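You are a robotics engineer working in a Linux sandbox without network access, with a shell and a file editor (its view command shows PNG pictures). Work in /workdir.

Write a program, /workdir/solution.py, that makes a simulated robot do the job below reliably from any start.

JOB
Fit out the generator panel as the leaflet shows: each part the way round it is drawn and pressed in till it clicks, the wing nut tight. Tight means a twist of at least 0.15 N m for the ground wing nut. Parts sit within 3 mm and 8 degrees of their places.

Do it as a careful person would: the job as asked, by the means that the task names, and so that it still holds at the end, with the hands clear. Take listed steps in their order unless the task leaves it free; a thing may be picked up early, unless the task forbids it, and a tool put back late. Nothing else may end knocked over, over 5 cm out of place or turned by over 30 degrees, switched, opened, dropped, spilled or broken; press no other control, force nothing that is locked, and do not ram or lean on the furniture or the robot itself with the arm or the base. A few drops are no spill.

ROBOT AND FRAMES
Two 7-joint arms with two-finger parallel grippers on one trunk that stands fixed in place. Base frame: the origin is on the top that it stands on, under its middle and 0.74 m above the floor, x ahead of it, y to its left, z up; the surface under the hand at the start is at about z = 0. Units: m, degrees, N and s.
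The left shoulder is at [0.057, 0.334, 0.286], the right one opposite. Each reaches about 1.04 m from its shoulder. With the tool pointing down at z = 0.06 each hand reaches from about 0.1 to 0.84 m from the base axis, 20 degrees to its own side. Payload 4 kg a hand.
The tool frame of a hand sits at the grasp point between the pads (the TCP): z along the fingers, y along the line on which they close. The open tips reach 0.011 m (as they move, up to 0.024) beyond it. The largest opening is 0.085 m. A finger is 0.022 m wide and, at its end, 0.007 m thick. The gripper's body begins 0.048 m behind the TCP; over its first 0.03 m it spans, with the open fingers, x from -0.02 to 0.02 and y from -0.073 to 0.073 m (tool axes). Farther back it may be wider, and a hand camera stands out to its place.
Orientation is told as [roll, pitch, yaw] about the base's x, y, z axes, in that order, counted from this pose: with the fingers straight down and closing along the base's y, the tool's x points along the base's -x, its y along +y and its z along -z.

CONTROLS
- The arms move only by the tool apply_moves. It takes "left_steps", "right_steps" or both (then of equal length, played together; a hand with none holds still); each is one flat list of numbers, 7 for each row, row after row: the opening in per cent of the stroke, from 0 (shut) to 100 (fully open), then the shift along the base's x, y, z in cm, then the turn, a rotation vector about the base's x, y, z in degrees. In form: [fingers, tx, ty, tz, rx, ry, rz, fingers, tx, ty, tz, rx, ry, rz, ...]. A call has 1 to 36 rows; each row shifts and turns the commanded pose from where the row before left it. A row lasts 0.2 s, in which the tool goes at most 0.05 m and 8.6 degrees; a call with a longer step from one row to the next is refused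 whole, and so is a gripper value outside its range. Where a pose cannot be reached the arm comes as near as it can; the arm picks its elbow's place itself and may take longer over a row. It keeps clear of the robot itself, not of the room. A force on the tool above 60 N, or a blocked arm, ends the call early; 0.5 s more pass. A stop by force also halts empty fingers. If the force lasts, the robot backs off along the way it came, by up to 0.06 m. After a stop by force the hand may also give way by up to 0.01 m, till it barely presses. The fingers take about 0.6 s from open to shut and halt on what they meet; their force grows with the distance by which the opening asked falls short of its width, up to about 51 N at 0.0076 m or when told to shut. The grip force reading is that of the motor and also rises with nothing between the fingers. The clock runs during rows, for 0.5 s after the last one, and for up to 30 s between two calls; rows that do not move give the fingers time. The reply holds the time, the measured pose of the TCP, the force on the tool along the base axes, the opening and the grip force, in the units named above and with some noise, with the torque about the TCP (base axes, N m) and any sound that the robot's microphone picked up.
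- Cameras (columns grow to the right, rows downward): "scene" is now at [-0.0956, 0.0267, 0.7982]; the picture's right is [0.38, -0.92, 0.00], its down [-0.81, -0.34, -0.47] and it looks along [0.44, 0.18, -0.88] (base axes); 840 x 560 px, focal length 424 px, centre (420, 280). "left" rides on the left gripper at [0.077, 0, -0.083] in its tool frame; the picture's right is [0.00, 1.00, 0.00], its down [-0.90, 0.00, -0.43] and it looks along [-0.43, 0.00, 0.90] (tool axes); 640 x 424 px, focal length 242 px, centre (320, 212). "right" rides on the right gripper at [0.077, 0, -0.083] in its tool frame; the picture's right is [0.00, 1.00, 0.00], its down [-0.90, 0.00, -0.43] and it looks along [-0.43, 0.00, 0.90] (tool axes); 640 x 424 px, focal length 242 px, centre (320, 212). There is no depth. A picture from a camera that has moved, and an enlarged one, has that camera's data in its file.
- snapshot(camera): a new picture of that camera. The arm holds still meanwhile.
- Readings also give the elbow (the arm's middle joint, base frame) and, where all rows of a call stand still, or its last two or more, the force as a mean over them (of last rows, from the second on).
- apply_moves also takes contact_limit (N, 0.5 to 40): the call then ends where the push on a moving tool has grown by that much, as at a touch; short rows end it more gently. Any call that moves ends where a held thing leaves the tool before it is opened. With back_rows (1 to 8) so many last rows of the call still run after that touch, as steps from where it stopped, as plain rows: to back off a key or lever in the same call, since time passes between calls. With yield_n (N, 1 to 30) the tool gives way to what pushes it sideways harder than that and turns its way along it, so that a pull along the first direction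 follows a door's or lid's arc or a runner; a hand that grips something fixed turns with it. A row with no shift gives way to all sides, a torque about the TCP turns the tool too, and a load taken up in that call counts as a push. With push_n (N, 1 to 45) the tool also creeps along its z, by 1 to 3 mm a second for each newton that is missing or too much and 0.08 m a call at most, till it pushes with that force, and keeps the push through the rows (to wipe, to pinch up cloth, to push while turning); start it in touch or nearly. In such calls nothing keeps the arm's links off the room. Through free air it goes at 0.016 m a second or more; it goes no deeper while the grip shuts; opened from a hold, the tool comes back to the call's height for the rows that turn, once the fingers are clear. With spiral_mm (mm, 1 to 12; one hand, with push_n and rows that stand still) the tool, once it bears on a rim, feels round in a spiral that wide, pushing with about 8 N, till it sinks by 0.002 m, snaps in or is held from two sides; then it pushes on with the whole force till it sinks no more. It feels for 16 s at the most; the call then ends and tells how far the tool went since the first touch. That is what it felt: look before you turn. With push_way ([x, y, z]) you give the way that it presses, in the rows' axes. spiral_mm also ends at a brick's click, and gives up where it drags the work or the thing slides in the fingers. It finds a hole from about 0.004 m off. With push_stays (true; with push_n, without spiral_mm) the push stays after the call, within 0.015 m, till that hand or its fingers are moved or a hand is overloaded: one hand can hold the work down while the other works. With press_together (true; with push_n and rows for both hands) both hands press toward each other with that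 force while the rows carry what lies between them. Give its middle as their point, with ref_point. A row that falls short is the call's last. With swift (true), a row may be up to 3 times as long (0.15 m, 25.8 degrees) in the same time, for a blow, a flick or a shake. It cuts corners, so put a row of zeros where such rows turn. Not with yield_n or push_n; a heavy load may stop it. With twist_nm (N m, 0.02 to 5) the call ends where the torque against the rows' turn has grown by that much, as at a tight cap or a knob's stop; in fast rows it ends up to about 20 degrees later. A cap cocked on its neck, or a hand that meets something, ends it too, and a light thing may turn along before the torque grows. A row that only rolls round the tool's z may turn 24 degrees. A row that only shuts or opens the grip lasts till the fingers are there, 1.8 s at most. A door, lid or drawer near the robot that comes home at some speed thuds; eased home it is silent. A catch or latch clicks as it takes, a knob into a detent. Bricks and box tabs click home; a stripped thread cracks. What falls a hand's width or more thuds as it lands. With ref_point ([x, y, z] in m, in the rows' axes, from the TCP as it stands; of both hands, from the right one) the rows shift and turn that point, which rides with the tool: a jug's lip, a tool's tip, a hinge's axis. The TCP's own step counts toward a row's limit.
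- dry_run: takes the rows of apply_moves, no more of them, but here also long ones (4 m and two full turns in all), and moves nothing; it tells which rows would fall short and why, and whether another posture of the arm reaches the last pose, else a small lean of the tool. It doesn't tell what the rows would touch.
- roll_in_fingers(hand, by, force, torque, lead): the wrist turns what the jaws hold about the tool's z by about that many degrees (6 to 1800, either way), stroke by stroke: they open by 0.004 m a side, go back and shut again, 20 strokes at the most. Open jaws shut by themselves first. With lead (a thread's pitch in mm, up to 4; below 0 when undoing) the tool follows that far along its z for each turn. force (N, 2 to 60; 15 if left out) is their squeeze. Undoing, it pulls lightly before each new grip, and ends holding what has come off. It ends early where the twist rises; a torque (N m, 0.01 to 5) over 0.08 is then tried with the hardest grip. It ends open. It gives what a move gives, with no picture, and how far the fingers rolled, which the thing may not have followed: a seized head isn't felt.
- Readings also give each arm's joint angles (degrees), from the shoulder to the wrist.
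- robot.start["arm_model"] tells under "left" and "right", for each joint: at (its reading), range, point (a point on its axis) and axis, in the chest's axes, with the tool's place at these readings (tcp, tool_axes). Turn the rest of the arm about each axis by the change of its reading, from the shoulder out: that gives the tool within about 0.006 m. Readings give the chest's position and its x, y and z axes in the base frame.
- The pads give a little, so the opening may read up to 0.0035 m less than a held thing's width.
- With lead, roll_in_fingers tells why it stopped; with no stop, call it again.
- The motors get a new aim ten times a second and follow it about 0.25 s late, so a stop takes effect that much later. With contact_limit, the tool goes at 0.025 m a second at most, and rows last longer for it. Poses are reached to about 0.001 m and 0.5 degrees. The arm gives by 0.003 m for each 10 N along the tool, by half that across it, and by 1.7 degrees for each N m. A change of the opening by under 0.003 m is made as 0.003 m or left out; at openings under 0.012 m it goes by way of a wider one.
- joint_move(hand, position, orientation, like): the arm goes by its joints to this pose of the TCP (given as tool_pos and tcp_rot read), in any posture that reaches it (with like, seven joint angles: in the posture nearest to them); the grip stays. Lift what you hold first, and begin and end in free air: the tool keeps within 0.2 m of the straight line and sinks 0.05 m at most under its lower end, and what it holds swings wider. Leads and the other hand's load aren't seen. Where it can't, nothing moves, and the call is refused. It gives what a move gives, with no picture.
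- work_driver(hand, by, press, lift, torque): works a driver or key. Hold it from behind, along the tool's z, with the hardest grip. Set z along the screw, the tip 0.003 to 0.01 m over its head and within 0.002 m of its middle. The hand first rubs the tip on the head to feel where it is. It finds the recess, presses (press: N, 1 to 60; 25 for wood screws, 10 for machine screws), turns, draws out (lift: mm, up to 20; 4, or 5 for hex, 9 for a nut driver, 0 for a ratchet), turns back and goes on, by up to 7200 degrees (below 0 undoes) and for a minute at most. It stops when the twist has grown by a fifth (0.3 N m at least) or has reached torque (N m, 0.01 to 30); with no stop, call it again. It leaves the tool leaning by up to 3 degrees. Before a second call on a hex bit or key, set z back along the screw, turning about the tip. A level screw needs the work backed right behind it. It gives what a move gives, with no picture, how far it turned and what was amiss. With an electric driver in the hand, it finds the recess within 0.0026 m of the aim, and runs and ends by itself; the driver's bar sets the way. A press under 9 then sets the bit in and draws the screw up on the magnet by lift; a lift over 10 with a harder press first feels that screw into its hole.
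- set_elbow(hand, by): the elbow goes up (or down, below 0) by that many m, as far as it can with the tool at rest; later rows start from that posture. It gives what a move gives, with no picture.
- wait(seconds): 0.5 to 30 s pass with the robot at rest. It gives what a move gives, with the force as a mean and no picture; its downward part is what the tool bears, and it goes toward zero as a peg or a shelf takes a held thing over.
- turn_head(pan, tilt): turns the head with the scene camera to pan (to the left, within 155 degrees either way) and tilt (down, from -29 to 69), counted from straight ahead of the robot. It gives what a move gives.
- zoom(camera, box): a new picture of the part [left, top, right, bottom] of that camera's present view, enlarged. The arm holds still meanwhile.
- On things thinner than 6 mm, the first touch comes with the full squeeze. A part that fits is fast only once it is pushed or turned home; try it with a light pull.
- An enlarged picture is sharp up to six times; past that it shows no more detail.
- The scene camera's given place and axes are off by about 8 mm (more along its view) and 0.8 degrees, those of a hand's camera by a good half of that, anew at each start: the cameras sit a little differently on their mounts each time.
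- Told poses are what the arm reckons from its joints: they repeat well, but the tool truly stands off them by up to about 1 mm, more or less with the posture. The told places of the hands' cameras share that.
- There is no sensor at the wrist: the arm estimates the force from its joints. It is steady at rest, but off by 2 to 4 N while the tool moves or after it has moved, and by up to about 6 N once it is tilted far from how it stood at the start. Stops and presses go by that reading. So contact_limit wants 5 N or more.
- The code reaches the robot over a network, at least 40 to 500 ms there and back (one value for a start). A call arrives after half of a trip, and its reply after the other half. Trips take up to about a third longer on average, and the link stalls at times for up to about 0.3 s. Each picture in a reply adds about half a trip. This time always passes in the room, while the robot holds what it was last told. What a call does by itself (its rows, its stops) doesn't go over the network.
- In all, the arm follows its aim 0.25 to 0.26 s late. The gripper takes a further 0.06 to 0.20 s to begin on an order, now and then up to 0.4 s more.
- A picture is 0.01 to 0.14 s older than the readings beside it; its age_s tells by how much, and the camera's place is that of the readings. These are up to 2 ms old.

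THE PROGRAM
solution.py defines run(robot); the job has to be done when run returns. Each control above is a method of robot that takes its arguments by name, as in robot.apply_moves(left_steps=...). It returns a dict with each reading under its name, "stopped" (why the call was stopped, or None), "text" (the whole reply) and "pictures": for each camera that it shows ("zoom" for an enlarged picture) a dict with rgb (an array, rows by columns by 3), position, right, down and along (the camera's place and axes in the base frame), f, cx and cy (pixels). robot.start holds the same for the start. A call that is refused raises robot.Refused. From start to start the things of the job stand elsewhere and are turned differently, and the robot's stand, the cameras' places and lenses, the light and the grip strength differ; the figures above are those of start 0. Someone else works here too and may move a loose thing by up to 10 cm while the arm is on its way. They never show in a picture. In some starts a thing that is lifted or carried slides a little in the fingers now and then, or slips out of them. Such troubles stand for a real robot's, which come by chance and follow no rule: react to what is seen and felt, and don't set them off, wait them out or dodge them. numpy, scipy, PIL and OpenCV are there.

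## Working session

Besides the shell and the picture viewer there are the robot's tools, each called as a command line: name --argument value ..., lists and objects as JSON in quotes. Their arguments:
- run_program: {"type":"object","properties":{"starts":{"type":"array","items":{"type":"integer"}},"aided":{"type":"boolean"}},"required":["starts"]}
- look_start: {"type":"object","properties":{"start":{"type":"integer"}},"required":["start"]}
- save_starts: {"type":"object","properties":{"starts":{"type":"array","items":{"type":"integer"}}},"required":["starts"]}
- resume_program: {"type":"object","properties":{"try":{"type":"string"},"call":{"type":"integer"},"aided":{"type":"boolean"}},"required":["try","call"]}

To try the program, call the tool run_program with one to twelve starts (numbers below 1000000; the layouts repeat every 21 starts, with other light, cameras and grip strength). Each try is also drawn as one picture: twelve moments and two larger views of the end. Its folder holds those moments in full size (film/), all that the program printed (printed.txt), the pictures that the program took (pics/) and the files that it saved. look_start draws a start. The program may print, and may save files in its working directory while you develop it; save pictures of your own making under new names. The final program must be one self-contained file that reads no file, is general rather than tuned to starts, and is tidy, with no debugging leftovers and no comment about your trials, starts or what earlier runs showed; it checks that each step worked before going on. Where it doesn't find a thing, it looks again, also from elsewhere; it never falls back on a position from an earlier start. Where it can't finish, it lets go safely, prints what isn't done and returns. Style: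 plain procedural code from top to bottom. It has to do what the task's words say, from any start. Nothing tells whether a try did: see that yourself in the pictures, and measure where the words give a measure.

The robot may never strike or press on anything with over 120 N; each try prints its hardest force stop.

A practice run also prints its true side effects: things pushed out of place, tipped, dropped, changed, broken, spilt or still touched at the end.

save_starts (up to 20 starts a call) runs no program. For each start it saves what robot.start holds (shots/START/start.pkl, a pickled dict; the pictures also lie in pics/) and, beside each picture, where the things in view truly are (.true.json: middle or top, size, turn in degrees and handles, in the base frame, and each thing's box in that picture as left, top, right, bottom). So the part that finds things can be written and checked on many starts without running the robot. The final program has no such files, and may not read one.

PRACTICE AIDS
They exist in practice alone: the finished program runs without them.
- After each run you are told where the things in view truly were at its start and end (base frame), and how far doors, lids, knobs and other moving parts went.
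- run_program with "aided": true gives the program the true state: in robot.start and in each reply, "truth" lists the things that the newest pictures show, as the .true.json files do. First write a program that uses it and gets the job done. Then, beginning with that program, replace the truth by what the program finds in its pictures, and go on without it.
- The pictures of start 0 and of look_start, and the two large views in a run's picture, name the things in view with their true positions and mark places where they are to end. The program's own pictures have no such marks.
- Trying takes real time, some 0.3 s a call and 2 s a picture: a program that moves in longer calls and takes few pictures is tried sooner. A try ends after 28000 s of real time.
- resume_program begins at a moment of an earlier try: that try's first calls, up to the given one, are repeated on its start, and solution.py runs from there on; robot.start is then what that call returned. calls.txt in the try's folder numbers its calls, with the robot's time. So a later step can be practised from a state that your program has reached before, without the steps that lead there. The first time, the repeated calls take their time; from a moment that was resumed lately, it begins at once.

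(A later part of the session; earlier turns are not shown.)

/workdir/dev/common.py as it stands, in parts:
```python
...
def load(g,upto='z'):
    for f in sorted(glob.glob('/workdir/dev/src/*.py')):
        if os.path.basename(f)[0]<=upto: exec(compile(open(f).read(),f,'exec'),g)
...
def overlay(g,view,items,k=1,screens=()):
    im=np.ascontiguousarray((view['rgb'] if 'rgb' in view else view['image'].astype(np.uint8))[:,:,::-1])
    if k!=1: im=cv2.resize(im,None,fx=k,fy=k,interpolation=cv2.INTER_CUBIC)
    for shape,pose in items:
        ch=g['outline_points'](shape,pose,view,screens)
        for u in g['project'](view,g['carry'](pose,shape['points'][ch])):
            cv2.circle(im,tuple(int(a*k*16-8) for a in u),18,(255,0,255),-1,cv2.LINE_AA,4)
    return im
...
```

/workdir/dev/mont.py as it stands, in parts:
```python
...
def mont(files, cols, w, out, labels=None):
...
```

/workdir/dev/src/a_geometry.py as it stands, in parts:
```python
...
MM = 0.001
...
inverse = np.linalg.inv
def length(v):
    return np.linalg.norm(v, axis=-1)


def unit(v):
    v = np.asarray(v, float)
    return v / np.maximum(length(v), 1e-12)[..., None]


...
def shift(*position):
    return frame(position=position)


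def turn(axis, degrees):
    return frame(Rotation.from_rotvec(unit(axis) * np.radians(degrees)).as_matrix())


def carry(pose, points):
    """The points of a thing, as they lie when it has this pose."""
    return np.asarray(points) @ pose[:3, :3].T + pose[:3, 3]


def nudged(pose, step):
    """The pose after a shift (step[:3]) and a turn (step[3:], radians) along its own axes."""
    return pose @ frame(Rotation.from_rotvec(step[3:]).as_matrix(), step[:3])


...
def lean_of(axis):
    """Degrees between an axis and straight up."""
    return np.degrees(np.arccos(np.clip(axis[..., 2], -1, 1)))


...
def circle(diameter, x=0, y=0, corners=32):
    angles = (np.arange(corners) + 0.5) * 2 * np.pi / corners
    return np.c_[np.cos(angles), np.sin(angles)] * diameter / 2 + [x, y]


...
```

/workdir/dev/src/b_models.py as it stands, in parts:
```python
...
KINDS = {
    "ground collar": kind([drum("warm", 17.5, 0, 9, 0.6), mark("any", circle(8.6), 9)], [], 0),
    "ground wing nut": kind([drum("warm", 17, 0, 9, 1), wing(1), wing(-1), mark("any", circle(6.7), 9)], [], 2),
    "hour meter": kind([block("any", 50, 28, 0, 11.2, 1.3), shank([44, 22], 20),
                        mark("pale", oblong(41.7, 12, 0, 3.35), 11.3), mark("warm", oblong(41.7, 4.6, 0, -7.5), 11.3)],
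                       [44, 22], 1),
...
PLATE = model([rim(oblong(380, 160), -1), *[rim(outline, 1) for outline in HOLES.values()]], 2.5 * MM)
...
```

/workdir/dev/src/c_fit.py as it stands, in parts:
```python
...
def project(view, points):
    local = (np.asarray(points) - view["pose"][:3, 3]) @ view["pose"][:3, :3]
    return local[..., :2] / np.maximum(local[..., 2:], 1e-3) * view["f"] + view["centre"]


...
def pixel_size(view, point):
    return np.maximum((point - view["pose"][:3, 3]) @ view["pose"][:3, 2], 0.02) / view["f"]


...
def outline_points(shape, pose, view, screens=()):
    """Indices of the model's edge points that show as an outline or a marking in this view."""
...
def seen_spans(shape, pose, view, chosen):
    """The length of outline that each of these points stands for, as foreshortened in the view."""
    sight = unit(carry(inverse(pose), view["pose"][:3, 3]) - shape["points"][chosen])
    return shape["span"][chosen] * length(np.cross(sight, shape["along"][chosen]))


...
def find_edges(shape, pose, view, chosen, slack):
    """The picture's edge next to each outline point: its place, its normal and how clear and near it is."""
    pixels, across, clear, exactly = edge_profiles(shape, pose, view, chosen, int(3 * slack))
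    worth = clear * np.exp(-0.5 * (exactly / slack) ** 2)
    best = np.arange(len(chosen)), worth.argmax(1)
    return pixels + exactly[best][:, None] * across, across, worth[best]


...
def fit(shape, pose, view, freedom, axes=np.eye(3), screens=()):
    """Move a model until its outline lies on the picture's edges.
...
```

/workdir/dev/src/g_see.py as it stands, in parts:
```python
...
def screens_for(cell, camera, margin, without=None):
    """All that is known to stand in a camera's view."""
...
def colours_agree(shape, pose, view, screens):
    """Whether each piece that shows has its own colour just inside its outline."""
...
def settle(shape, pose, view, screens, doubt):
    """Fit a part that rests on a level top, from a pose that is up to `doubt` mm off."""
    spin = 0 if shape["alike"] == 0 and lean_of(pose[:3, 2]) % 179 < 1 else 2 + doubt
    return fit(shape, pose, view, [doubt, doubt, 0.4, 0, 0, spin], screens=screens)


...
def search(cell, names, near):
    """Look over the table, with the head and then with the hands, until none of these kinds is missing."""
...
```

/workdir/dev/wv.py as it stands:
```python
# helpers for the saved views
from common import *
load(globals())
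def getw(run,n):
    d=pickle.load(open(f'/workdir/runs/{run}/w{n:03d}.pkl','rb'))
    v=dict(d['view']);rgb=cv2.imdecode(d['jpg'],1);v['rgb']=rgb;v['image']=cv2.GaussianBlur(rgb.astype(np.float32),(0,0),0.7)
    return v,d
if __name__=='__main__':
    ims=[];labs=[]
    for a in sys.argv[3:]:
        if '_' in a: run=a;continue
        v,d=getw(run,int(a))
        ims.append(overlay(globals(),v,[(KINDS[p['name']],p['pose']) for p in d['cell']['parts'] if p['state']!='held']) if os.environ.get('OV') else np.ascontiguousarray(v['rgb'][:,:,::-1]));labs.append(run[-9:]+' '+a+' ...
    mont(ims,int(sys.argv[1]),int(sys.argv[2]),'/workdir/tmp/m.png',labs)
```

View /workdir/tmp/m.png

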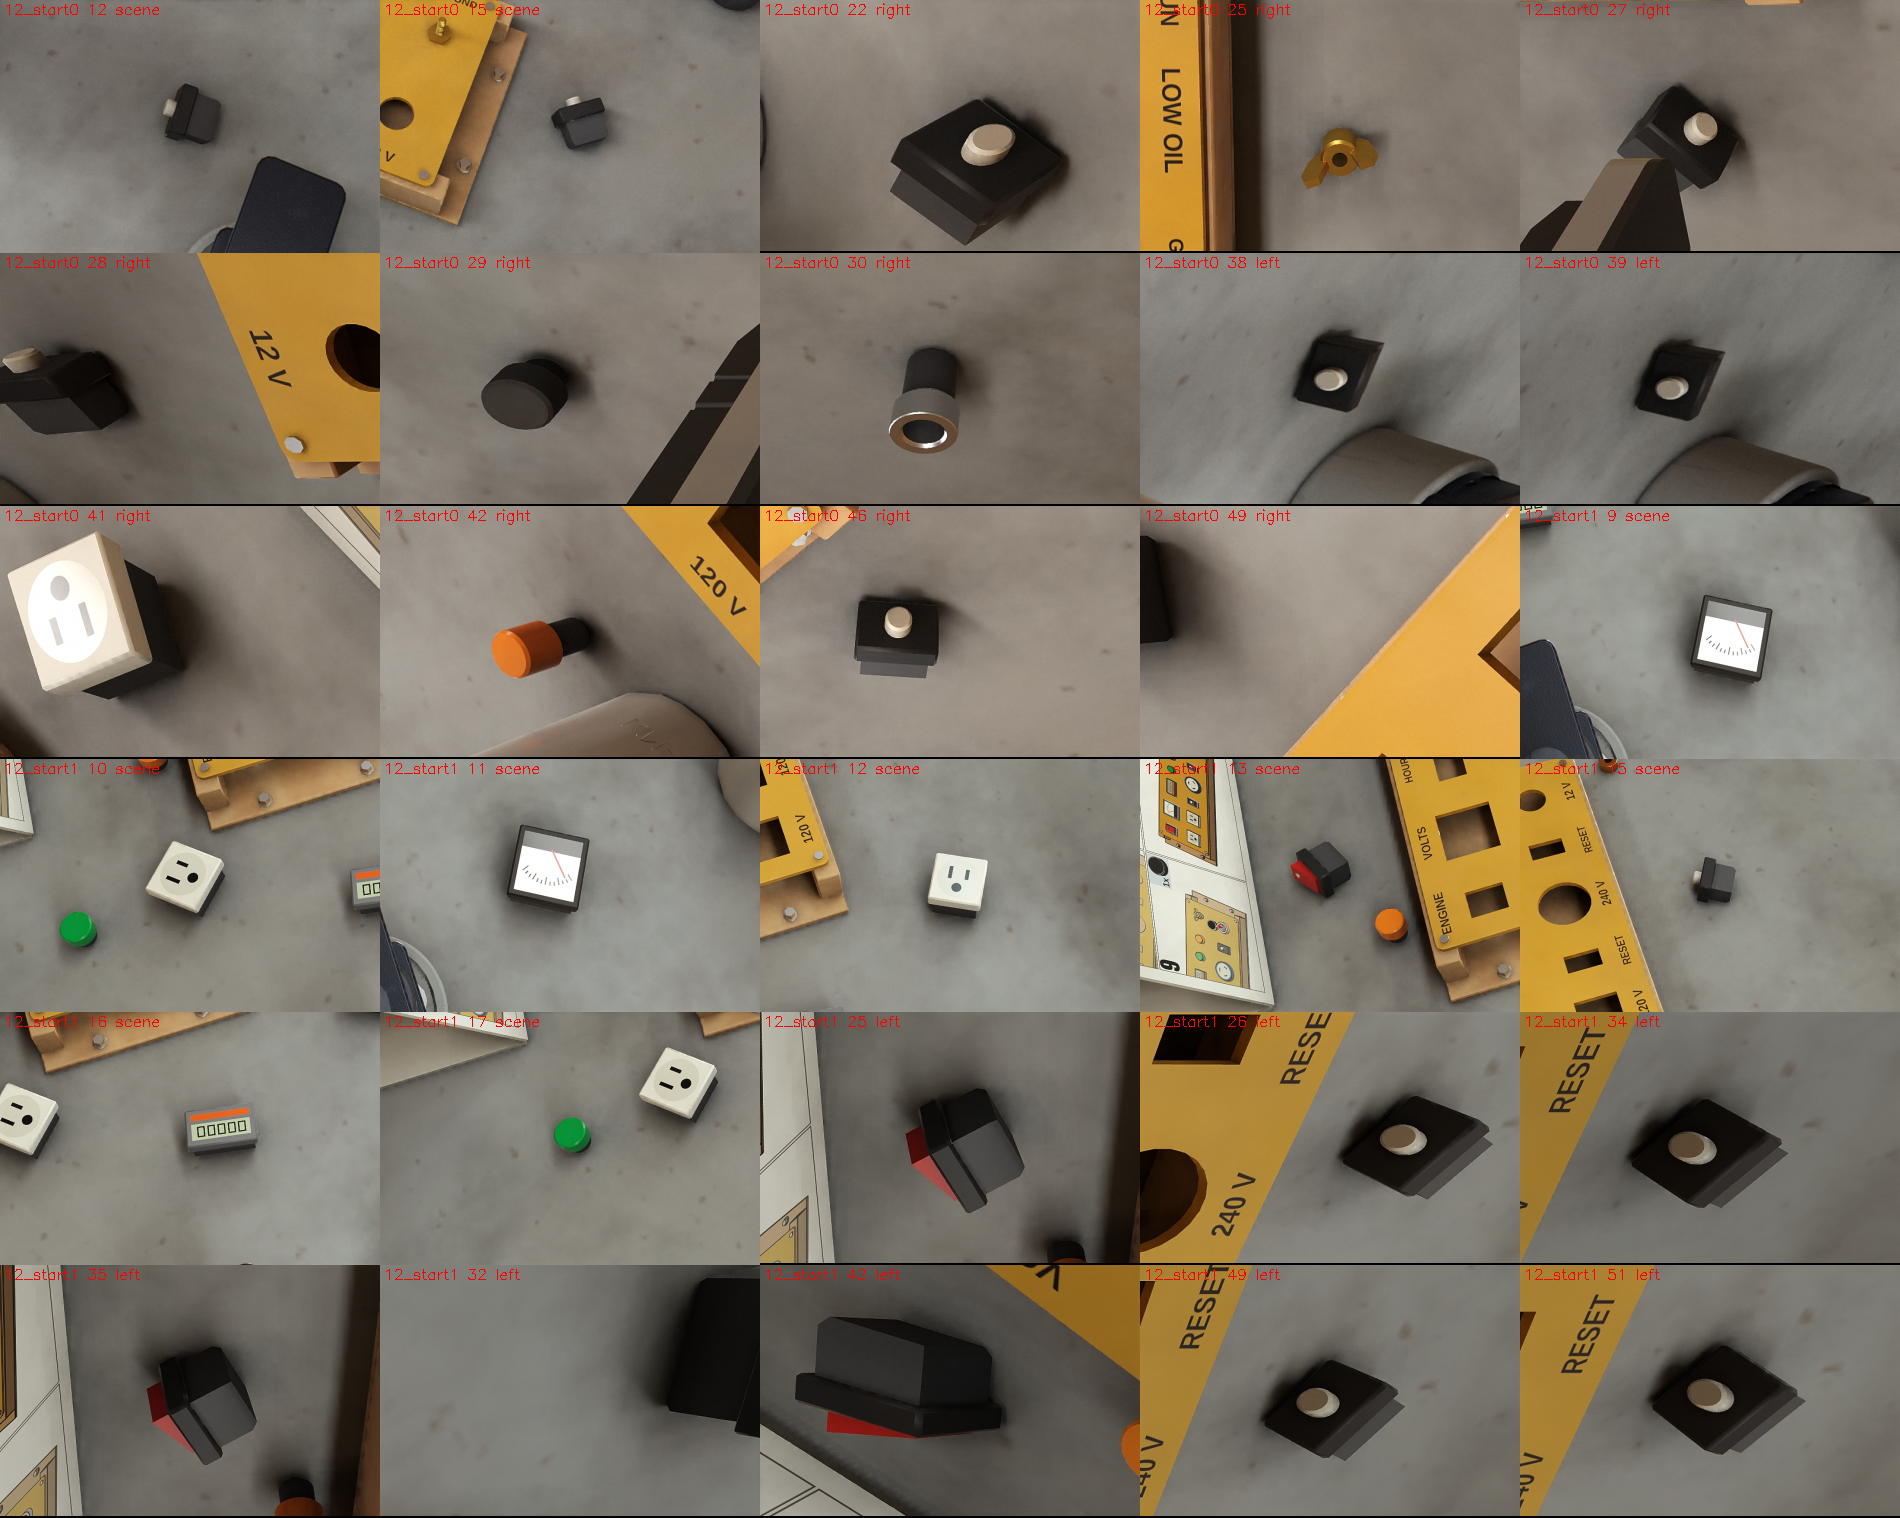

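```bash
cd /workdir; cat > dev/t_rec.py <<'E'
from wv import *
import re,time
def truepose(t):
    sh=KINDS[t['name']];best=None
    for rest in sh['rests']:
        if abs(lean_of(rest[:3,2])-t['tilt'])>8: continue
        if t['tilt']>5 and abs(rest[2,0])<0.5: continue
        T=turn(Z,t['yaw']-np.degrees(np.arctan2(rest[1,0],rest[0,0])))@rest
        T[:2,3]+=np.array(t['centre'][:2])-carry(T,sh['middle'])[:2]
        yield T
def cases(run):
    for l in open(f'/workdir/runs/{run}/printed.txt'):
        m=re.search(r'recognise w(\d+) \[([^\]]*)\] (.*)',l)
        if m: yield int(m[1]),np.array(m[2].split(),float)/1000,m[3]
if __name__=='__main__':
  for run in sys.argv[1:]:
    for n,place,res in cases(run):
        v,d=getw(run,n);cell=d['cell']
        tr=[t for t in cell['readings'].get('truth',[]) if t['name'] in KINDS]
        if not tr: print(n,'no truth');continue
        t=min(tr,key=lambda t:length((np.array(t['centre'])-place)[:2]))
        scr=screens_for(cell,d['camera'],MM);sh=KINDS[t['name']];out=[]
        for T in truepose(t):
            T2,met=settle(sh,T,v,[],3);T2,met=settle(sh,T2,v,[],1)
            shown=seen_spans(sh,T2,v,outline_points(sh,T2,v,scr)).sum();whole=seen_spans(sh,T2,v,outline_points(sh,T2,v)).sum()
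            out.append((round(met,2),round(shown/whole,2),colours_agree(sh,T2,v,[]),round(whole*1000)))
        print(run,n,d['camera'],t['name'],'off',round(1000*length((np.array(t['centre'])-place)[:2])),max(out),'->',res[:15])
E
cd dev; python3 t_rec.py 012_start0 012_start1
```

```text
012_start0 9 scene round outlet off 15 (np.float64(0.72), np.float64(1.0), True, 409) -> round outlet at
012_start0 10 scene square outlet off 9 (np.float64(0.81), np.float64(1.0), True, 293) -> square outlet a
012_start0 11 scene accessory port off 8 (np.float64(0.68), np.float64(1.0), True, 205) -> accessory port 
012_start0 12 scene reset breaker off 8 (np.float64(0.23), np.float64(1.0), False, 170) -> None
012_start0 13 scene engine switch off 27 (np.float64(0.67), np.float64(1.0), True, 208) -> engine switch a
012_start0 14 scene green pilot light off 3 (np.float64(0.83), np.float64(1.0), True, 101) -> green pilot lig
012_start0 15 scene reset breaker off 10 (np.float64(0.27), np.float64(1.0), False, 179) -> None
012_start0 16 scene dust cap off 6 (np.float64(0.96), np.float64(1.0), True, 88) -> dust cap at [16
012_start0 17 scene ground wing nut off 9 (np.float64(0.74), np.float64(1.0), True, 117) -> ground wing nut
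012_start0 18 scene hour meter off 28 (np.float64(0.78), np.float64(0.84), True, 407) -> hour meter at [
012_start0 20 right square outlet off 14 (np.float64(0.71), np.float64(1.0), True, 256) -> square outlet a
012_start0 21 right orange pilot light off 4 (np.float64(0.81), np.float64(1.0), True, 90) -> orange pilot li
012_start0 22 right reset breaker off 22 (np.float64(0.23), np.float64(0.56), False, 175) -> None
012_start0 24 right ground collar off 3 (np.float64(0.74), np.float64(1.0), True, 84) -> ground collar a
012_start0 25 right ground wing nut off 22 (np.float64(0.62), np.float64(0.65), True, 122) -> None
012_start0 27 right reset breaker off 17 (np.float64(0.26), np.float64(0.65), True, 181) -> reset breaker a
012_start0 28 right reset breaker off 20 (np.float64(0.19), np.float64(1.0), True, 141) -> None
012_start0 29 right dust cap off 31 (np.float64(0.6), np.float64(0.71), True, 104) -> None
012_start0 30 right accessory port off 30 (np.float64(0.25), np.float64(0.09), True, 200) -> None
012_start0 32 right ground wing nut off 27 (np.float64(0.62), np.float64(0.65), True, 123) -> None
012_start0 34 right ground wing nut off 22 (np.float64(0.65), np.float64(0.52), True, 121) -> None
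012_start0 37 left volt meter off 16 (np.float64(0.74), np.float64(1.0), True, 372) -> volt meter at [
012_start0 38 left reset breaker off 22 (np.float64(0.26), np.float64(1.0), True, 169) -> None
012_start0 39 left reset breaker off 11 (np.float64(0.25), np.float64(1.0), True, 169) -> None
012_start0 41 right square outlet off 37 (np.float64(0.68), np.float64(0.15), False, 293) -> None
012_start0 42 right orange pilot light off 38 (np.float64(0.67), np.float64(0.5), True, 104) -> None
012_start0 45 right accessory port off 34 (np.float64(0.22), np.float64(0.0), True, 201) -> None
012_start0 46 right reset breaker off 31 (np.float64(0.35), np.float64(0.54), True, 186) -> None
012_start0 48 right ground wing nut off 18 (np.float64(0.64), np.float64(0.54), True, 117) -> None
012_start0 49 right square outlet off 41 (np.float64(0.6), np.float64(0.0), True, 41) -> None
012_start0 52 left square outlet off 37 (np.float64(0.8), np.float64(0.01), True, 255) -> None
012_start1 9 scene volt meter off 26 (np.float64(0.21), np.float64(1.0), False, 374) -> None
012_start1 10 scene square outlet off 6 (np.float64(0.45), np.float64(1.0), True, 298) -> None
012_start1 11 scene volt meter off 6 (np.float64(0.21), np.float64(1.0), False, 374) -> None
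012_start1 12 scene square outlet off 14 (np.float64(0.49), np.float64(1.0), True, 270) -> None
012_start1 13 scene engine switch off 13 (np.float64(0.57), np.float64(1.0), True, 212) -> None
012_start1 14 scene orange pilot light off 2 (np.float64(0.69), np.float64(1.0), True, 97) -> orange pilot li
012_start1 15 scene reset breaker off 9 (np.float64(0.19), np.float64(1.0), True, 173) -> None
012_start1 16 scene hour meter off 27 (np.float64(0.54), np.float64(1.0), True, 405) -> None
012_start1 17 scene green pilot light off 8 (np.float64(0.53), np.float64(1.0), True, 93) -> None
012_start1 18 scene reset breaker off 13 (np.float64(0.28), np.float64(1.0), False, 195) -> reset breaker a
012_start1 19 scene round outlet off 26 (np.float64(0.81), np.float64(1.0), True, 394) -> round outlet at
012_start1 20 scene accessory port off 8 (np.float64(0.79), np.float64(1.0), True, 203) -> accessory port 
012_start1 21 scene dust cap off 8 (np.float64(0.72), np.float64(1.0), True, 101) -> dust cap at [69
012_start1 22 scene ground wing nut off 8 (np.float64(0.74), np.float64(1.0), True, 120) -> ground wing nut
012_start1 23 scene ground collar off 11 (np.float64(0.84), np.float64(1.0), True, 81) -> ground collar a
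012_start1 25 left engine switch off 8 (np.float64(0.55), np.float64(1.0), True, 210) -> None
012_start1 26 left reset breaker off 15 (np.float64(0.37), np.float64(1.0), True, 184) -> None
012_start1 27 left square outlet off 2 (np.float64(0.75), np.float64(1.0), True, 281) -> square outlet a
012_start1 28 left green pilot light off 12 (np.float64(0.82), np.float64(1.0), True, 104) -> green pilot lig
012_start1 29 left hour meter off 34 (np.float64(0.76), np.float64(0.82), True, 388) -> hour meter at [
012_start1 31 left engine switch off 11 (np.float64(0.55), np.float64(1.0), True, 208) -> None
012_start1 32 left volt meter off 30 (np.float64(0.44), np.float64(1.0), True, 92) -> None
012_start1 34 left reset breaker off 13 (np.float64(0.3), np.float64(1.0), True, 186) -> None
012_start1 35 left engine switch off 14 (np.float64(0.52), np.float64(1.0), True, 209) -> None
012_start1 37 left engine switch off 11 (np.float64(0.56), np.float64(1.0), True, 209) -> None
012_start1 38 left reset breaker off 15 (np.float64(0.38), np.float64(1.0), True, 181) -> None
012_start1 40 left square outlet off 16 (np.float64(0.81), np.float64(1.0), True, 186) -> square outlet a
012_start1 41 left volt meter off 6 (np.float64(0.67), np.float64(1.0), True, 396) -> volt meter at [
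012_start1 42 left engine switch off 18 (np.float64(0.54), np.float64(1.0), True, 208) -> None
012_start1 44 left engine switch off 11 (np.float64(0.64), np.float64(1.0), True, 190) -> engine switch a
012_start1 49 left reset breaker off 13 (np.float64(0.36), np.float64(1.0), True, 186) -> None
012_start1 51 left reset breaker off 17 (np.float64(0.28), np.float64(1.0), False, 178) -> None
```

```bash
cd /workdir; cat > dev/t_rec2.py <<'E'
from t_rec import *
ims=[];labs=[]
for a in sys.argv[1:]:
    if '_' in a: run=a;pl={n:p for n,p,_ in cases(run)};continue
    n=int(a);v,d=getw(run,n);cell=d['cell'];place=pl[n]
    t=min([t for t in cell['readings']['truth'] if t['name'] in KINDS],key=lambda t:length((np.array(t['centre'])-place)[:2]));sh=KINDS[t['name']];out=[]
    for T0 in truepose(t):
      for h in (0,180):
        m=carry(T0,sh['middle']);T=shift(*m)@turn(Z,h)@shift(*-m)@T0
        T2,met=fit(sh,T,v,[6,6,0.4,0,0,2]);T2,met=settle(sh,T2,v,[],1);out.append((met,T2))
    met,T=max(out,key=lambda o:o[0])
    T3,met3=fit(sh,T,v,[1,1,1,2,2,2])
    print(n,t['name'],round(met,2),((carry(T,sh['middle'])-t['centre'])*1000).round(1),colours_agree(sh,T,v,[]),round(met3,2),lean_of(T3[:3,2]).round(1))
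    im=np.ascontiguousarray(((v['rgb'][:,:,::-1]/255.)**0.6*255).astype(np.uint8));K=2;im=cv2.resize(im,None,fx=K,fy=K,interpolation=cv2.INTER_CUBIC)
    ch=outline_points(sh,T,v);slack=max(1,0.25*MM/pixel_size(v,T[:3,3]));w=find_edges(sh,T,v,ch,slack)[2]
    P=project(v,carry(T,sh['points'][ch]))*K
    for u,ww in zip(P,w): cv2.circle(im,tuple(int(a*16-8) for a in u),24,(0,int(255*ww),int(255*(1-ww))),-1,cv2.LINE_AA,4)
    c=P.mean(0);r=np.ptp(P,axis=0).max()*0.6
    ims.append(cv2.getRectSubPix(im,(int(2*r),int(2*r)),tuple(map(float,c))));labs.append('%d %.2f'%(n,met))
mont(ims,4,470,'/workdir/tmp/m.png',labs)
E
cd dev; python3 t_rec2.py 012_start0 12 15 22 38 46 17 012_start1 9 10 12 13 15 16 17 25 26 42
```

```text
12 reset breaker 0.58 [-1.9 -0.1 -0.3] True 0.67 77.1
15 reset breaker 0.55 [-1.8 -2.  -0.2] True 0.59 82.4
22 reset breaker 0.47 [ 0.9  4.7 -0.6] True 0.56 79.1
38 reset breaker 0.55 [-2.1 -2.3 -0.2] False 0.64 77.1
46 reset breaker 0.58 [ 3.4  3.6 -1.2] False 0.64 79.9
17 ground wing nut 0.74 [-0.7 -2.4 -0.5] True 0.77 2.0
9 volt meter 0.49 [ 7.8  6.1 -0.4] True 0.49 1.0
10 square outlet 0.45 [ 4.7 -0.9 -0.8] True 0.52 2.4
12 square outlet 0.48 [ 2.8  5.8 -0.9] True 0.64 3.5
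13 engine switch 0.57 [ 2.2 -2.2 -0.7] True 0.61 80.0
15 reset breaker 0.58 [-0.5  4.8 -0.6] True 0.66 80.4
16 hour meter 0.54 [ 5.1  1.2 -0.5] True 0.56 1.6
17 green pilot light 0.55 [ 6.4 -2.8 -0.8] True 0.64 2.4
25 engine switch 0.55 [-0.5  1.4 -0.7] True 0.73 79.0
26 reset breaker 0.61 [ 0.2  2.1 -0.7] False 0.64 79.9
42 engine switch 0.54 [-1.4  0.8 -0.6] True 0.64 79.0
```

View /workdir/tmp/m.png

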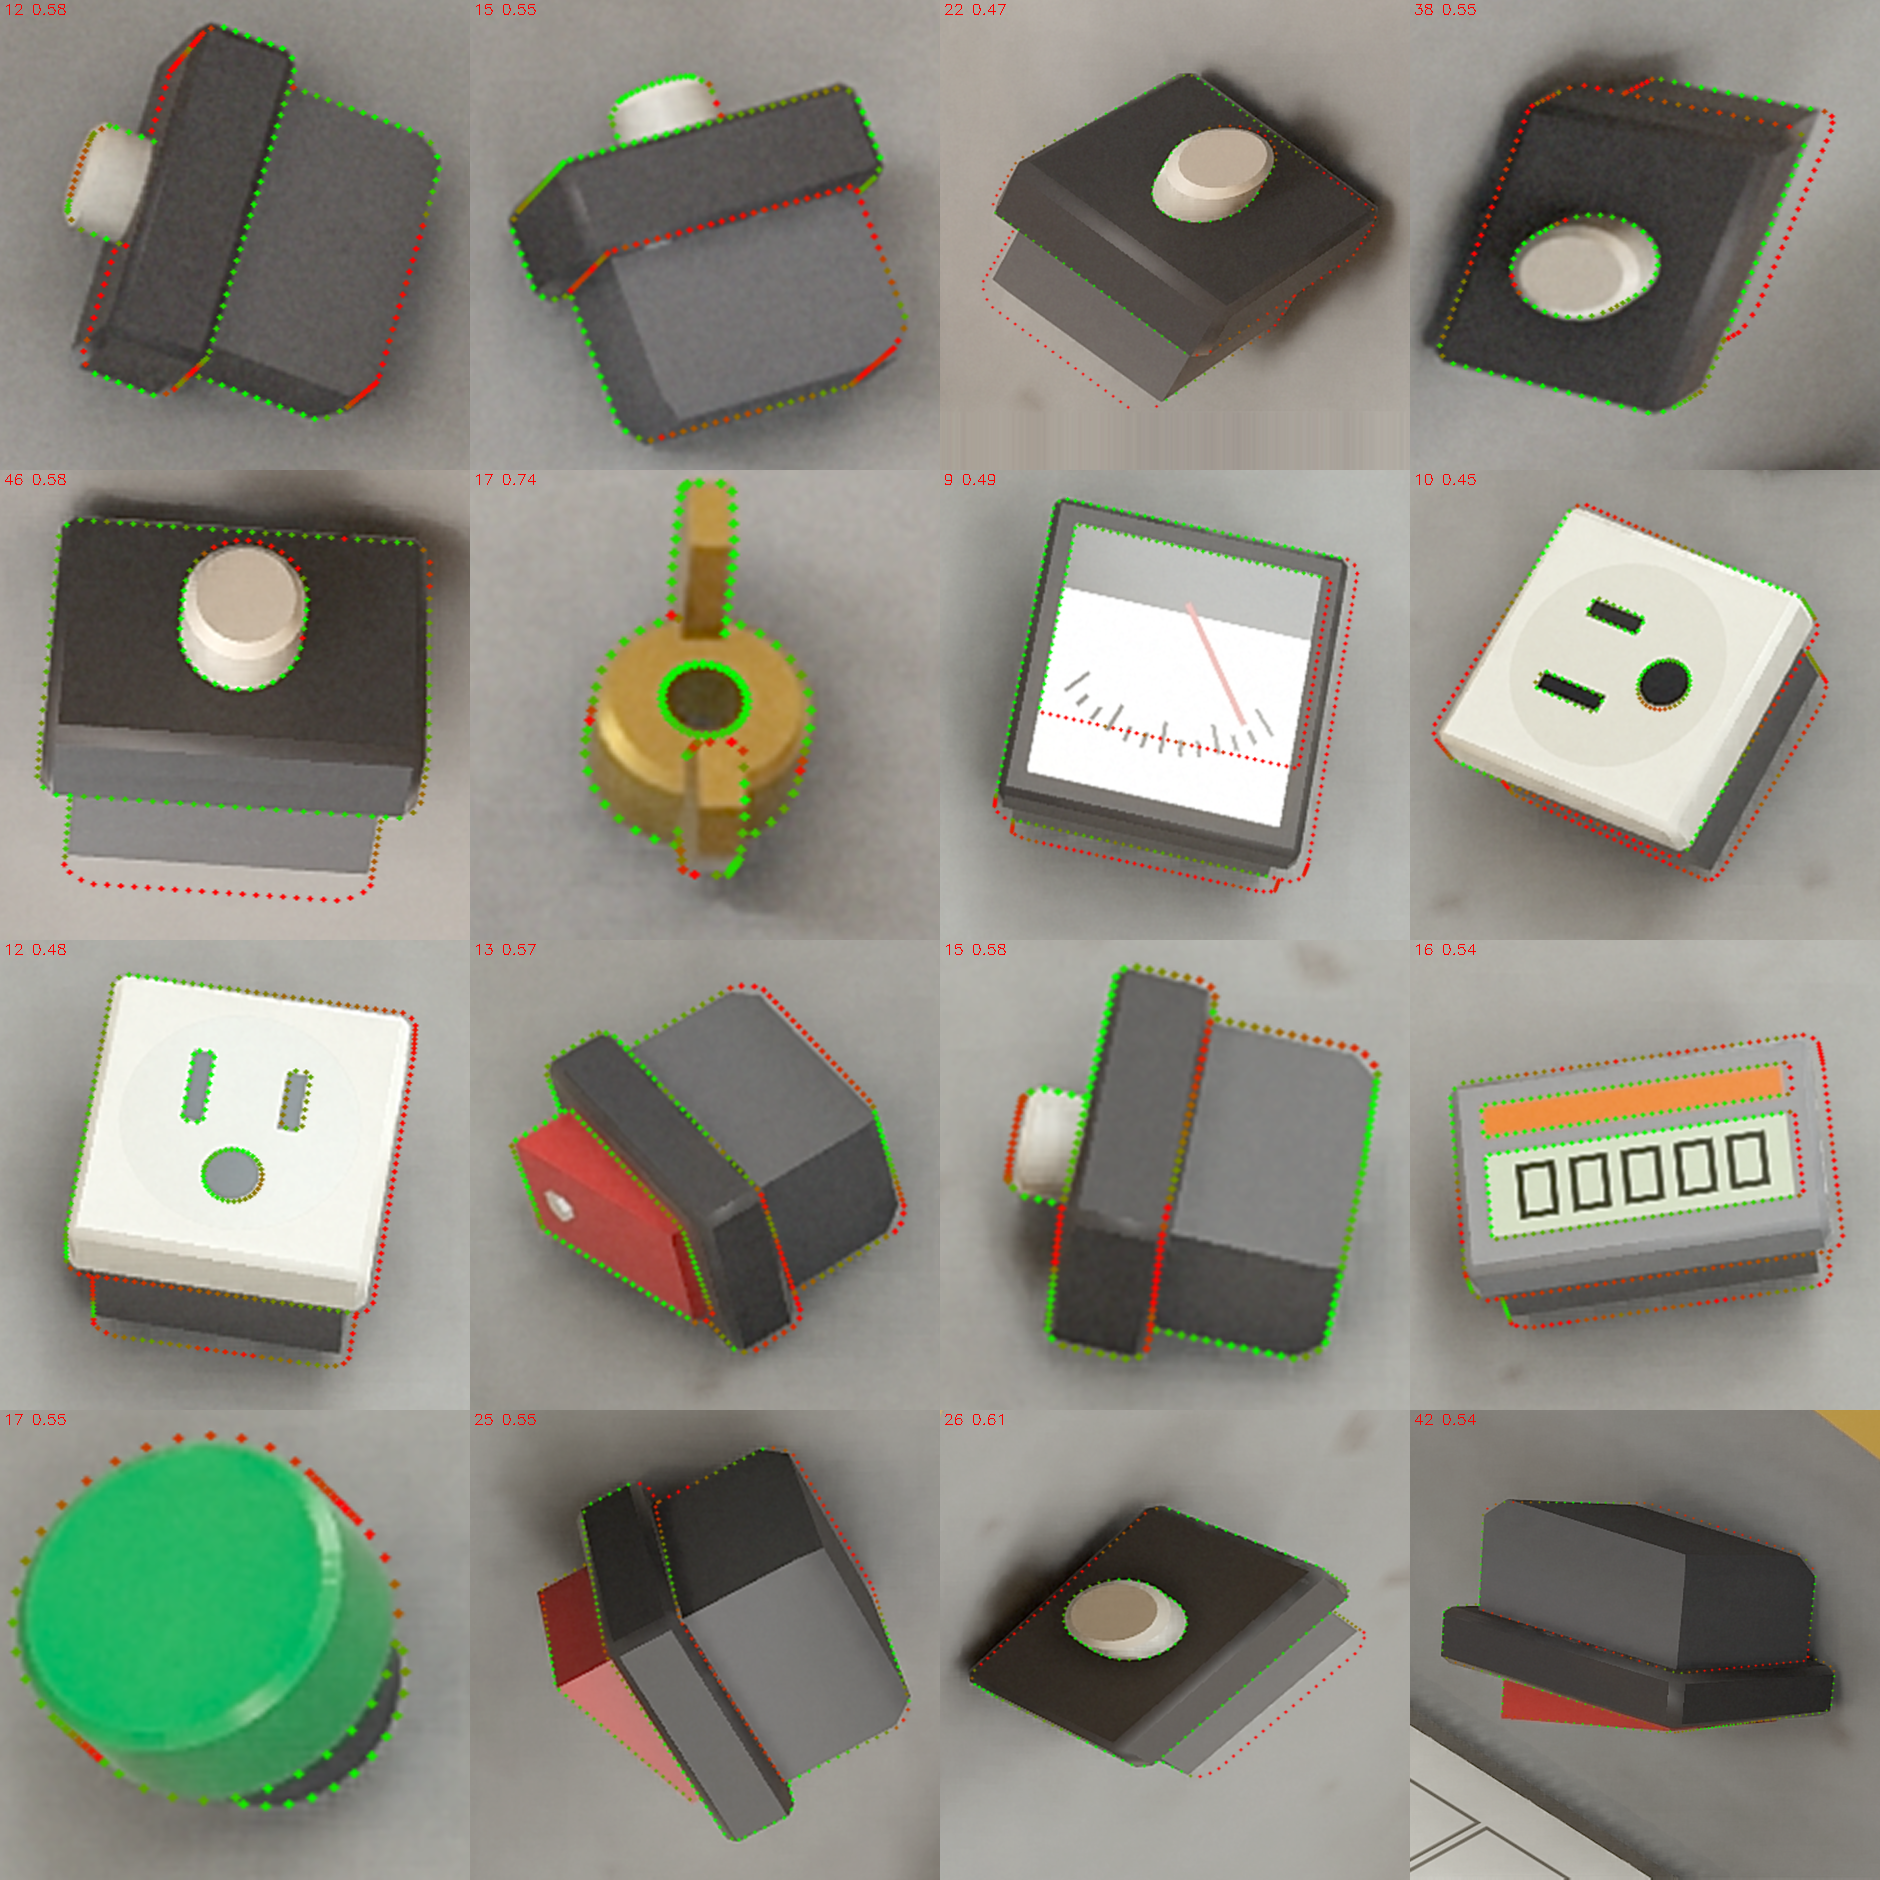

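```bash
cd /workdir; cat > dev/t3.py <<'E'
from t_rec import *
for run in sys.argv[1:]:
  first=True
  for n,place,res in cases(run):
    v,d=getw(run,n);cell=d['cell']
    if d['camera']!='scene' and not os.environ.get('ALL'): continue
    if first: print(run,cell['errors']['scene']*1000,cell['wide']['scene']['f'],cell['wide']['scene']['told'][:3,3]);first=False
    t=min([t for t in cell['readings']['truth'] if t['name'] in KINDS],key=lambda t:length((np.array(t['centre'])-place)[:2]));sh=KINDS[t['name']];out=[]
    if t['tilt']>5: continue
    T=next(truepose(t));ray=unit(T[:3,3]-v['pose'][:3,3]);ax=Rotation.align_vectors([ray],[Z])[0].as_matrix()
    T2,met=fit(sh,T,v,[6,6,30,0.3,0.3,2],axes=ax);T2,met=fit(sh,T2,v,[1,1,30,0.3,0.3,1],axes=ax)
    w=cell['wide'][d['camera']]
    print(n,d['camera'],t['name'],round(met,2),project(w,T[:3,3]).round(),'f',round(v['f']),v['centre'].round(),'range',round(length(T[:3,3]-v['pose'][:3,3]),3),'d',((T2[:3,3]-T[:3,3])@ax*1000).round(1),np.abs(v['told']-w['told']).max().round(4))
E
cd dev; ALL=1 python3 t3.py 012_start0 012_start1
```

```text
012_start0 [-8.7944 -4.0005 15.5807 -4.4247 10.0146  2.8268] 423.7 [-0.0956  0.0267  0.7982]
9 scene round outlet 0.87 [581. 251.] f 2542 [-546.  463.] range 0.964 d [ -1.2  -4.1 -11.9] 0.0
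10 scene square outlet 0.82 [362. 193.] f 2524 [766. 798.] range 1.002 d [ 1.9 -1.6  2.4] 0.0
11 scene accessory port 0.79 [635. 321.] f 2524 [-873.   12.] range 0.931 d [ -2.5  -4.6 -10.2] 0.0
14 scene green pilot light 0.85 [278. 199.] f 2524 [1260.  757.] range 1.045 d [ 3.1 -0.6  2.4] 0.0
16 scene dust cap 0.96 [535. 391.] f 2542 [-270. -407.] range 0.83 d [ 1.1 -3.3 -1.6] 0.0
17 scene ground wing nut 0.74 [472. 245.] f 2542 [ 96. 481.] range 0.943 d [ 1.2 -2.   5.6] 0.0
18 scene hour meter 0.79 [245. 204.] f 2542 [1392.  733.] range 1.051 d [ 3.1 -0.1  0.4] 0.0
20 right square outlet 0.74 [467.  88.] f 1258 [-401.  766.] range 0.296 d [0.7 0.8 0.5] 0.0005
21 right orange pilot light 0.81 [268.  89.] f 1250 [592. 827.] range 0.277 d [-0.4  0.5  0.2] 0.0006
24 right ground collar 0.77 [287. 198.] f 961 [445. 276.] range 0.266 d [-0.4  0.7  9.8] 0.0005
25 right ground wing nut 0.74 [315. 365.] f 1075 [ 356. -417.] range 0.33 d [ 0.3 -4.3  2.8] 0.0007
29 right dust cap 0.67 [132. 301.] f 1446 [1376. -290.] range 0.453 d [-3.7 -1.9  0.6] 0.0007
30 right accessory port 0.76 [280. 374.] f 1444 [ 517. -681.] range 0.474 d [-1.7 -5.6  1.7] 0.0007
32 right ground wing nut 0.71 [288. 372.] f 1152 [ 513. -510.] range 0.357 d [ 2.5 -4.4  2.3] 0.0001
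34 right ground wing nut 0.72 [254. 364.] f 1126 [ 662. -466.] range 0.345 d [ 1.5 -4.3  1.9] 0.0002
37 left volt meter 0.74 [119. 164.] f 814 [922. 377.] range 0.251 d [-1.2  1.3 -0.4] 0.001
41 right square outlet 0.73 [187.  84.] f 1250 [840. 869.] range 0.329 d [2.1 0.5 0.3] 0.0006
42 right orange pilot light 0.76 [ 60. 270.] f 1460 [1842. -102.] range 0.567 d [-0.5  4.1  3.4] 0.0005
45 right accessory port 0.77 [426. 379.] f 1444 [-274. -705.] range 0.508 d [-3.2 -5.8  2.1] 0.0009
48 right ground wing nut 0.73 [397. 333.] f 1444 [-101. -484.] range 0.321 d [-0.4 -4.5  2.4] 0.0004
49 right square outlet 0.64 [-38. 201.] f 1369 [1812.  218.] range 0.431 d [ 0.9  1.  -5.5] 0.0004
52 left square outlet 0.8 [170. 281.] f 1446 [1041. -141.] range 0.392 d [-0.7 -0.7 -0.6] 0.0013
012_start1 [ 2.4207 13.4113 13.6031  9.4733 -0.2559 -5.304 ] 421.7 [-0.094  -0.0245  0.7988]
9 scene volt meter 0.89 [452. 400.] f 2512 [ 307. -399.] range 0.78 d [ 4.  10.5 27.3] 0.0
10 scene square outlet 0.78 [294. 347.] f 2530 [1170. -119.] range 0.843 d [-2.6 -3.8 22.5] 0.0
11 scene volt meter 0.89 [452. 400.] f 2530 [ 210. -455.] range 0.78 d [ 4.  10.5 27.2] 0.0
12 scene square outlet 0.85 [425. 293.] f 2530 [426. 205.] range 0.856 d [ 2.3  6.6 20.8] 0.0
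14 scene orange pilot light 0.93 [281. 300.] f 2530 [1248.  151.] range 0.903 d [-2.  -2.7 22.9] 0.0
16 scene hour meter 0.73 [370. 350.] f 2530 [ 804. -143.] range 0.814 d [-5.   2.2 23.8] 0.0
17 scene green pilot light 0.88 [254. 367.] f 2512 [1415. -220.] range 0.863 d [ 0.1 -6.6 25.9] 0.0
19 scene round outlet 0.86 [241. 139.] f 2530 [1464. 1147.] range 1.212 d [ 0.9 -2.   7.8] 0.0
20 scene accessory port 0.84 [278. 107.] f 2530 [1272. 1309.] range 1.278 d [ 1.4 -0.7 11. ] 0.0
21 scene dust cap 0.79 [239. 187.] f 2512 [1492.  834.] range 1.124 d [ 1.5 -2.4 14.2] 0.0
22 scene ground wing nut 0.81 [256. 217.] f 2530 [1398.  673.] range 1.058 d [ 0.7 -1.8 19.1] 0.0
23 scene ground collar 0.85 [345. 159.] f 2530 [ 870. 1015.] range 1.127 d [ 2.1  1.7 -8.7] 0.0
27 left square outlet 0.75 [355. 377.] f 1444 [ 114. -770.] range 0.48 d [-0.4  1.5 -0.6] 0.0002
28 left green pilot light 0.84 [307. 374.] f 1444 [ 413. -812.] range 0.491 d [-0.3  1.6  0.8] 0.0002
29 left hour meter 0.77 [430. 396.] f 1446 [-257. -835.] range 0.558 d [-1.   0.5  0.2] 0.0002
32 left volt meter 0.57 [669. 117.] f 1250 [-1015.   605.] range 0.397 d [  0.3  -0.7 -23.3] 0.0002
40 left square outlet 0.81 [395.  13.] f 1113 [-32. 976.] range 0.254 d [-0.3 -1.7 -0.1] 0.0002
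41 left volt meter 0.68 [495. 216.] f 1446 [-682.  194.] range 0.327 d [-0.8  1.2  0.3] 0.0001
```

```bash
cd /workdir; cat > dev/t4.py <<'E'
from wv import *
ims=[];labs=[]
for run in sys.argv[1:]:
  cellN=getw(run,9)[1]['cell']
  for n in range(1,8):
    v,d=getw(run,n);cell=d['cell'];cam=d['camera']
    v['pose']=nudged(v['told'],cellN['errors'][cam])
    scr=screens_for(cell,cam,2*MM)[4:]
    T,met=fit(PLATE,cellN['panel'],v,[4,4,8,2,2,1],screens=scr);T,met=fit(PLATE,T,v,[4,4,8,2,2,1],screens=scr)
    D=inverse(cellN['panel'])@T
    print(run,n,cam,round(met,2),(D[:3,3]*1000).round(1),Rotation.from_matrix(D[:3,:3]).as_rotvec(degrees=True).round(2),round(v['f']),length(T[:3,3]-v['pose'][:3,3]).round(2))
    ims.append(overlay(globals(),v,[(PLATE,T)],1,scr));labs.append(f'{n} {cam}')
mont(ims,3,640,'/workdir/tmp/m.png',labs)
print(pickle.load(open('/workdir/tmp/cal0.pkl','rb')))
E
cd dev; python3 t4.py 012_start0 012_start1
```

```text
012_start0 1 left 0.87 [ 0.2 -1.1 -0. ] [ 0.03 -0.02  0.  ] 258 0.25
012_start0 2 left 0.76 [-0.2 -0.9  0. ] [0.18 0.08 0.01] 338 0.26
012_start0 3 left 0.86 [-0.2 -0.8  1.1] [-0.88  0.21 -0.01] 296 0.26
012_start0 4 right 0.74 [1.  0.7 8.7] [ 0.11 -0.51 -0.06] 436 0.41
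012_start0 5 right 0.84 [-0.8  1.  -1.2] [-0.31  0.24  0.02] 282 0.25
012_start0 6 right 0.86 [-0.1  1.3 -1.5] [-0.4  -0.1   0.03] 287 0.26
012_start0 7 scene 0.88 [ 0.7 -0.7  1.3] [0.25 0.43 0.22] 424 0.86
012_start1 1 left 0.85 [ 0.3  0.5 -0.8] [ 0.32  0.09 -0.05] 304 0.25
012_start1 2 left 0.71 [1.2 0.  4.8] [-0.67 -1.1   0.09] 338 0.24
012_start1 3 left 0.84 [ 0.3 -0.5 -0.6] [-0.33  0.08 -0.02] 284 0.25
012_start1 4 right 0.9 [-1.1  0.2 -0.5] [-0.12 -0.01  0.03] 381 0.42
012_start1 5 right 0.75 [-0.5  0.1  1.1] [-1.15  0.38  0.03] 335 0.26
012_start1 6 right 0.82 [-0.3 -0.2 -0.4] [ 0.16  0.22 -0.06] 352 0.26
012_start1 7 scene 0.89 [-4.6 -0.8  6.9] [ 0.46  1.43 -0.19] 422 0.94
{'left': array([-0.0072, -0.0057, -0.003 ,  0.0001, -0.0106,  0.0093]), 'right': array([-0.0012, -0.0045,  0.0054, -0.0043, -0.0004,  0.0052]), 'panel': array([ 0.2945,  0.2491, -1.5728])}
```

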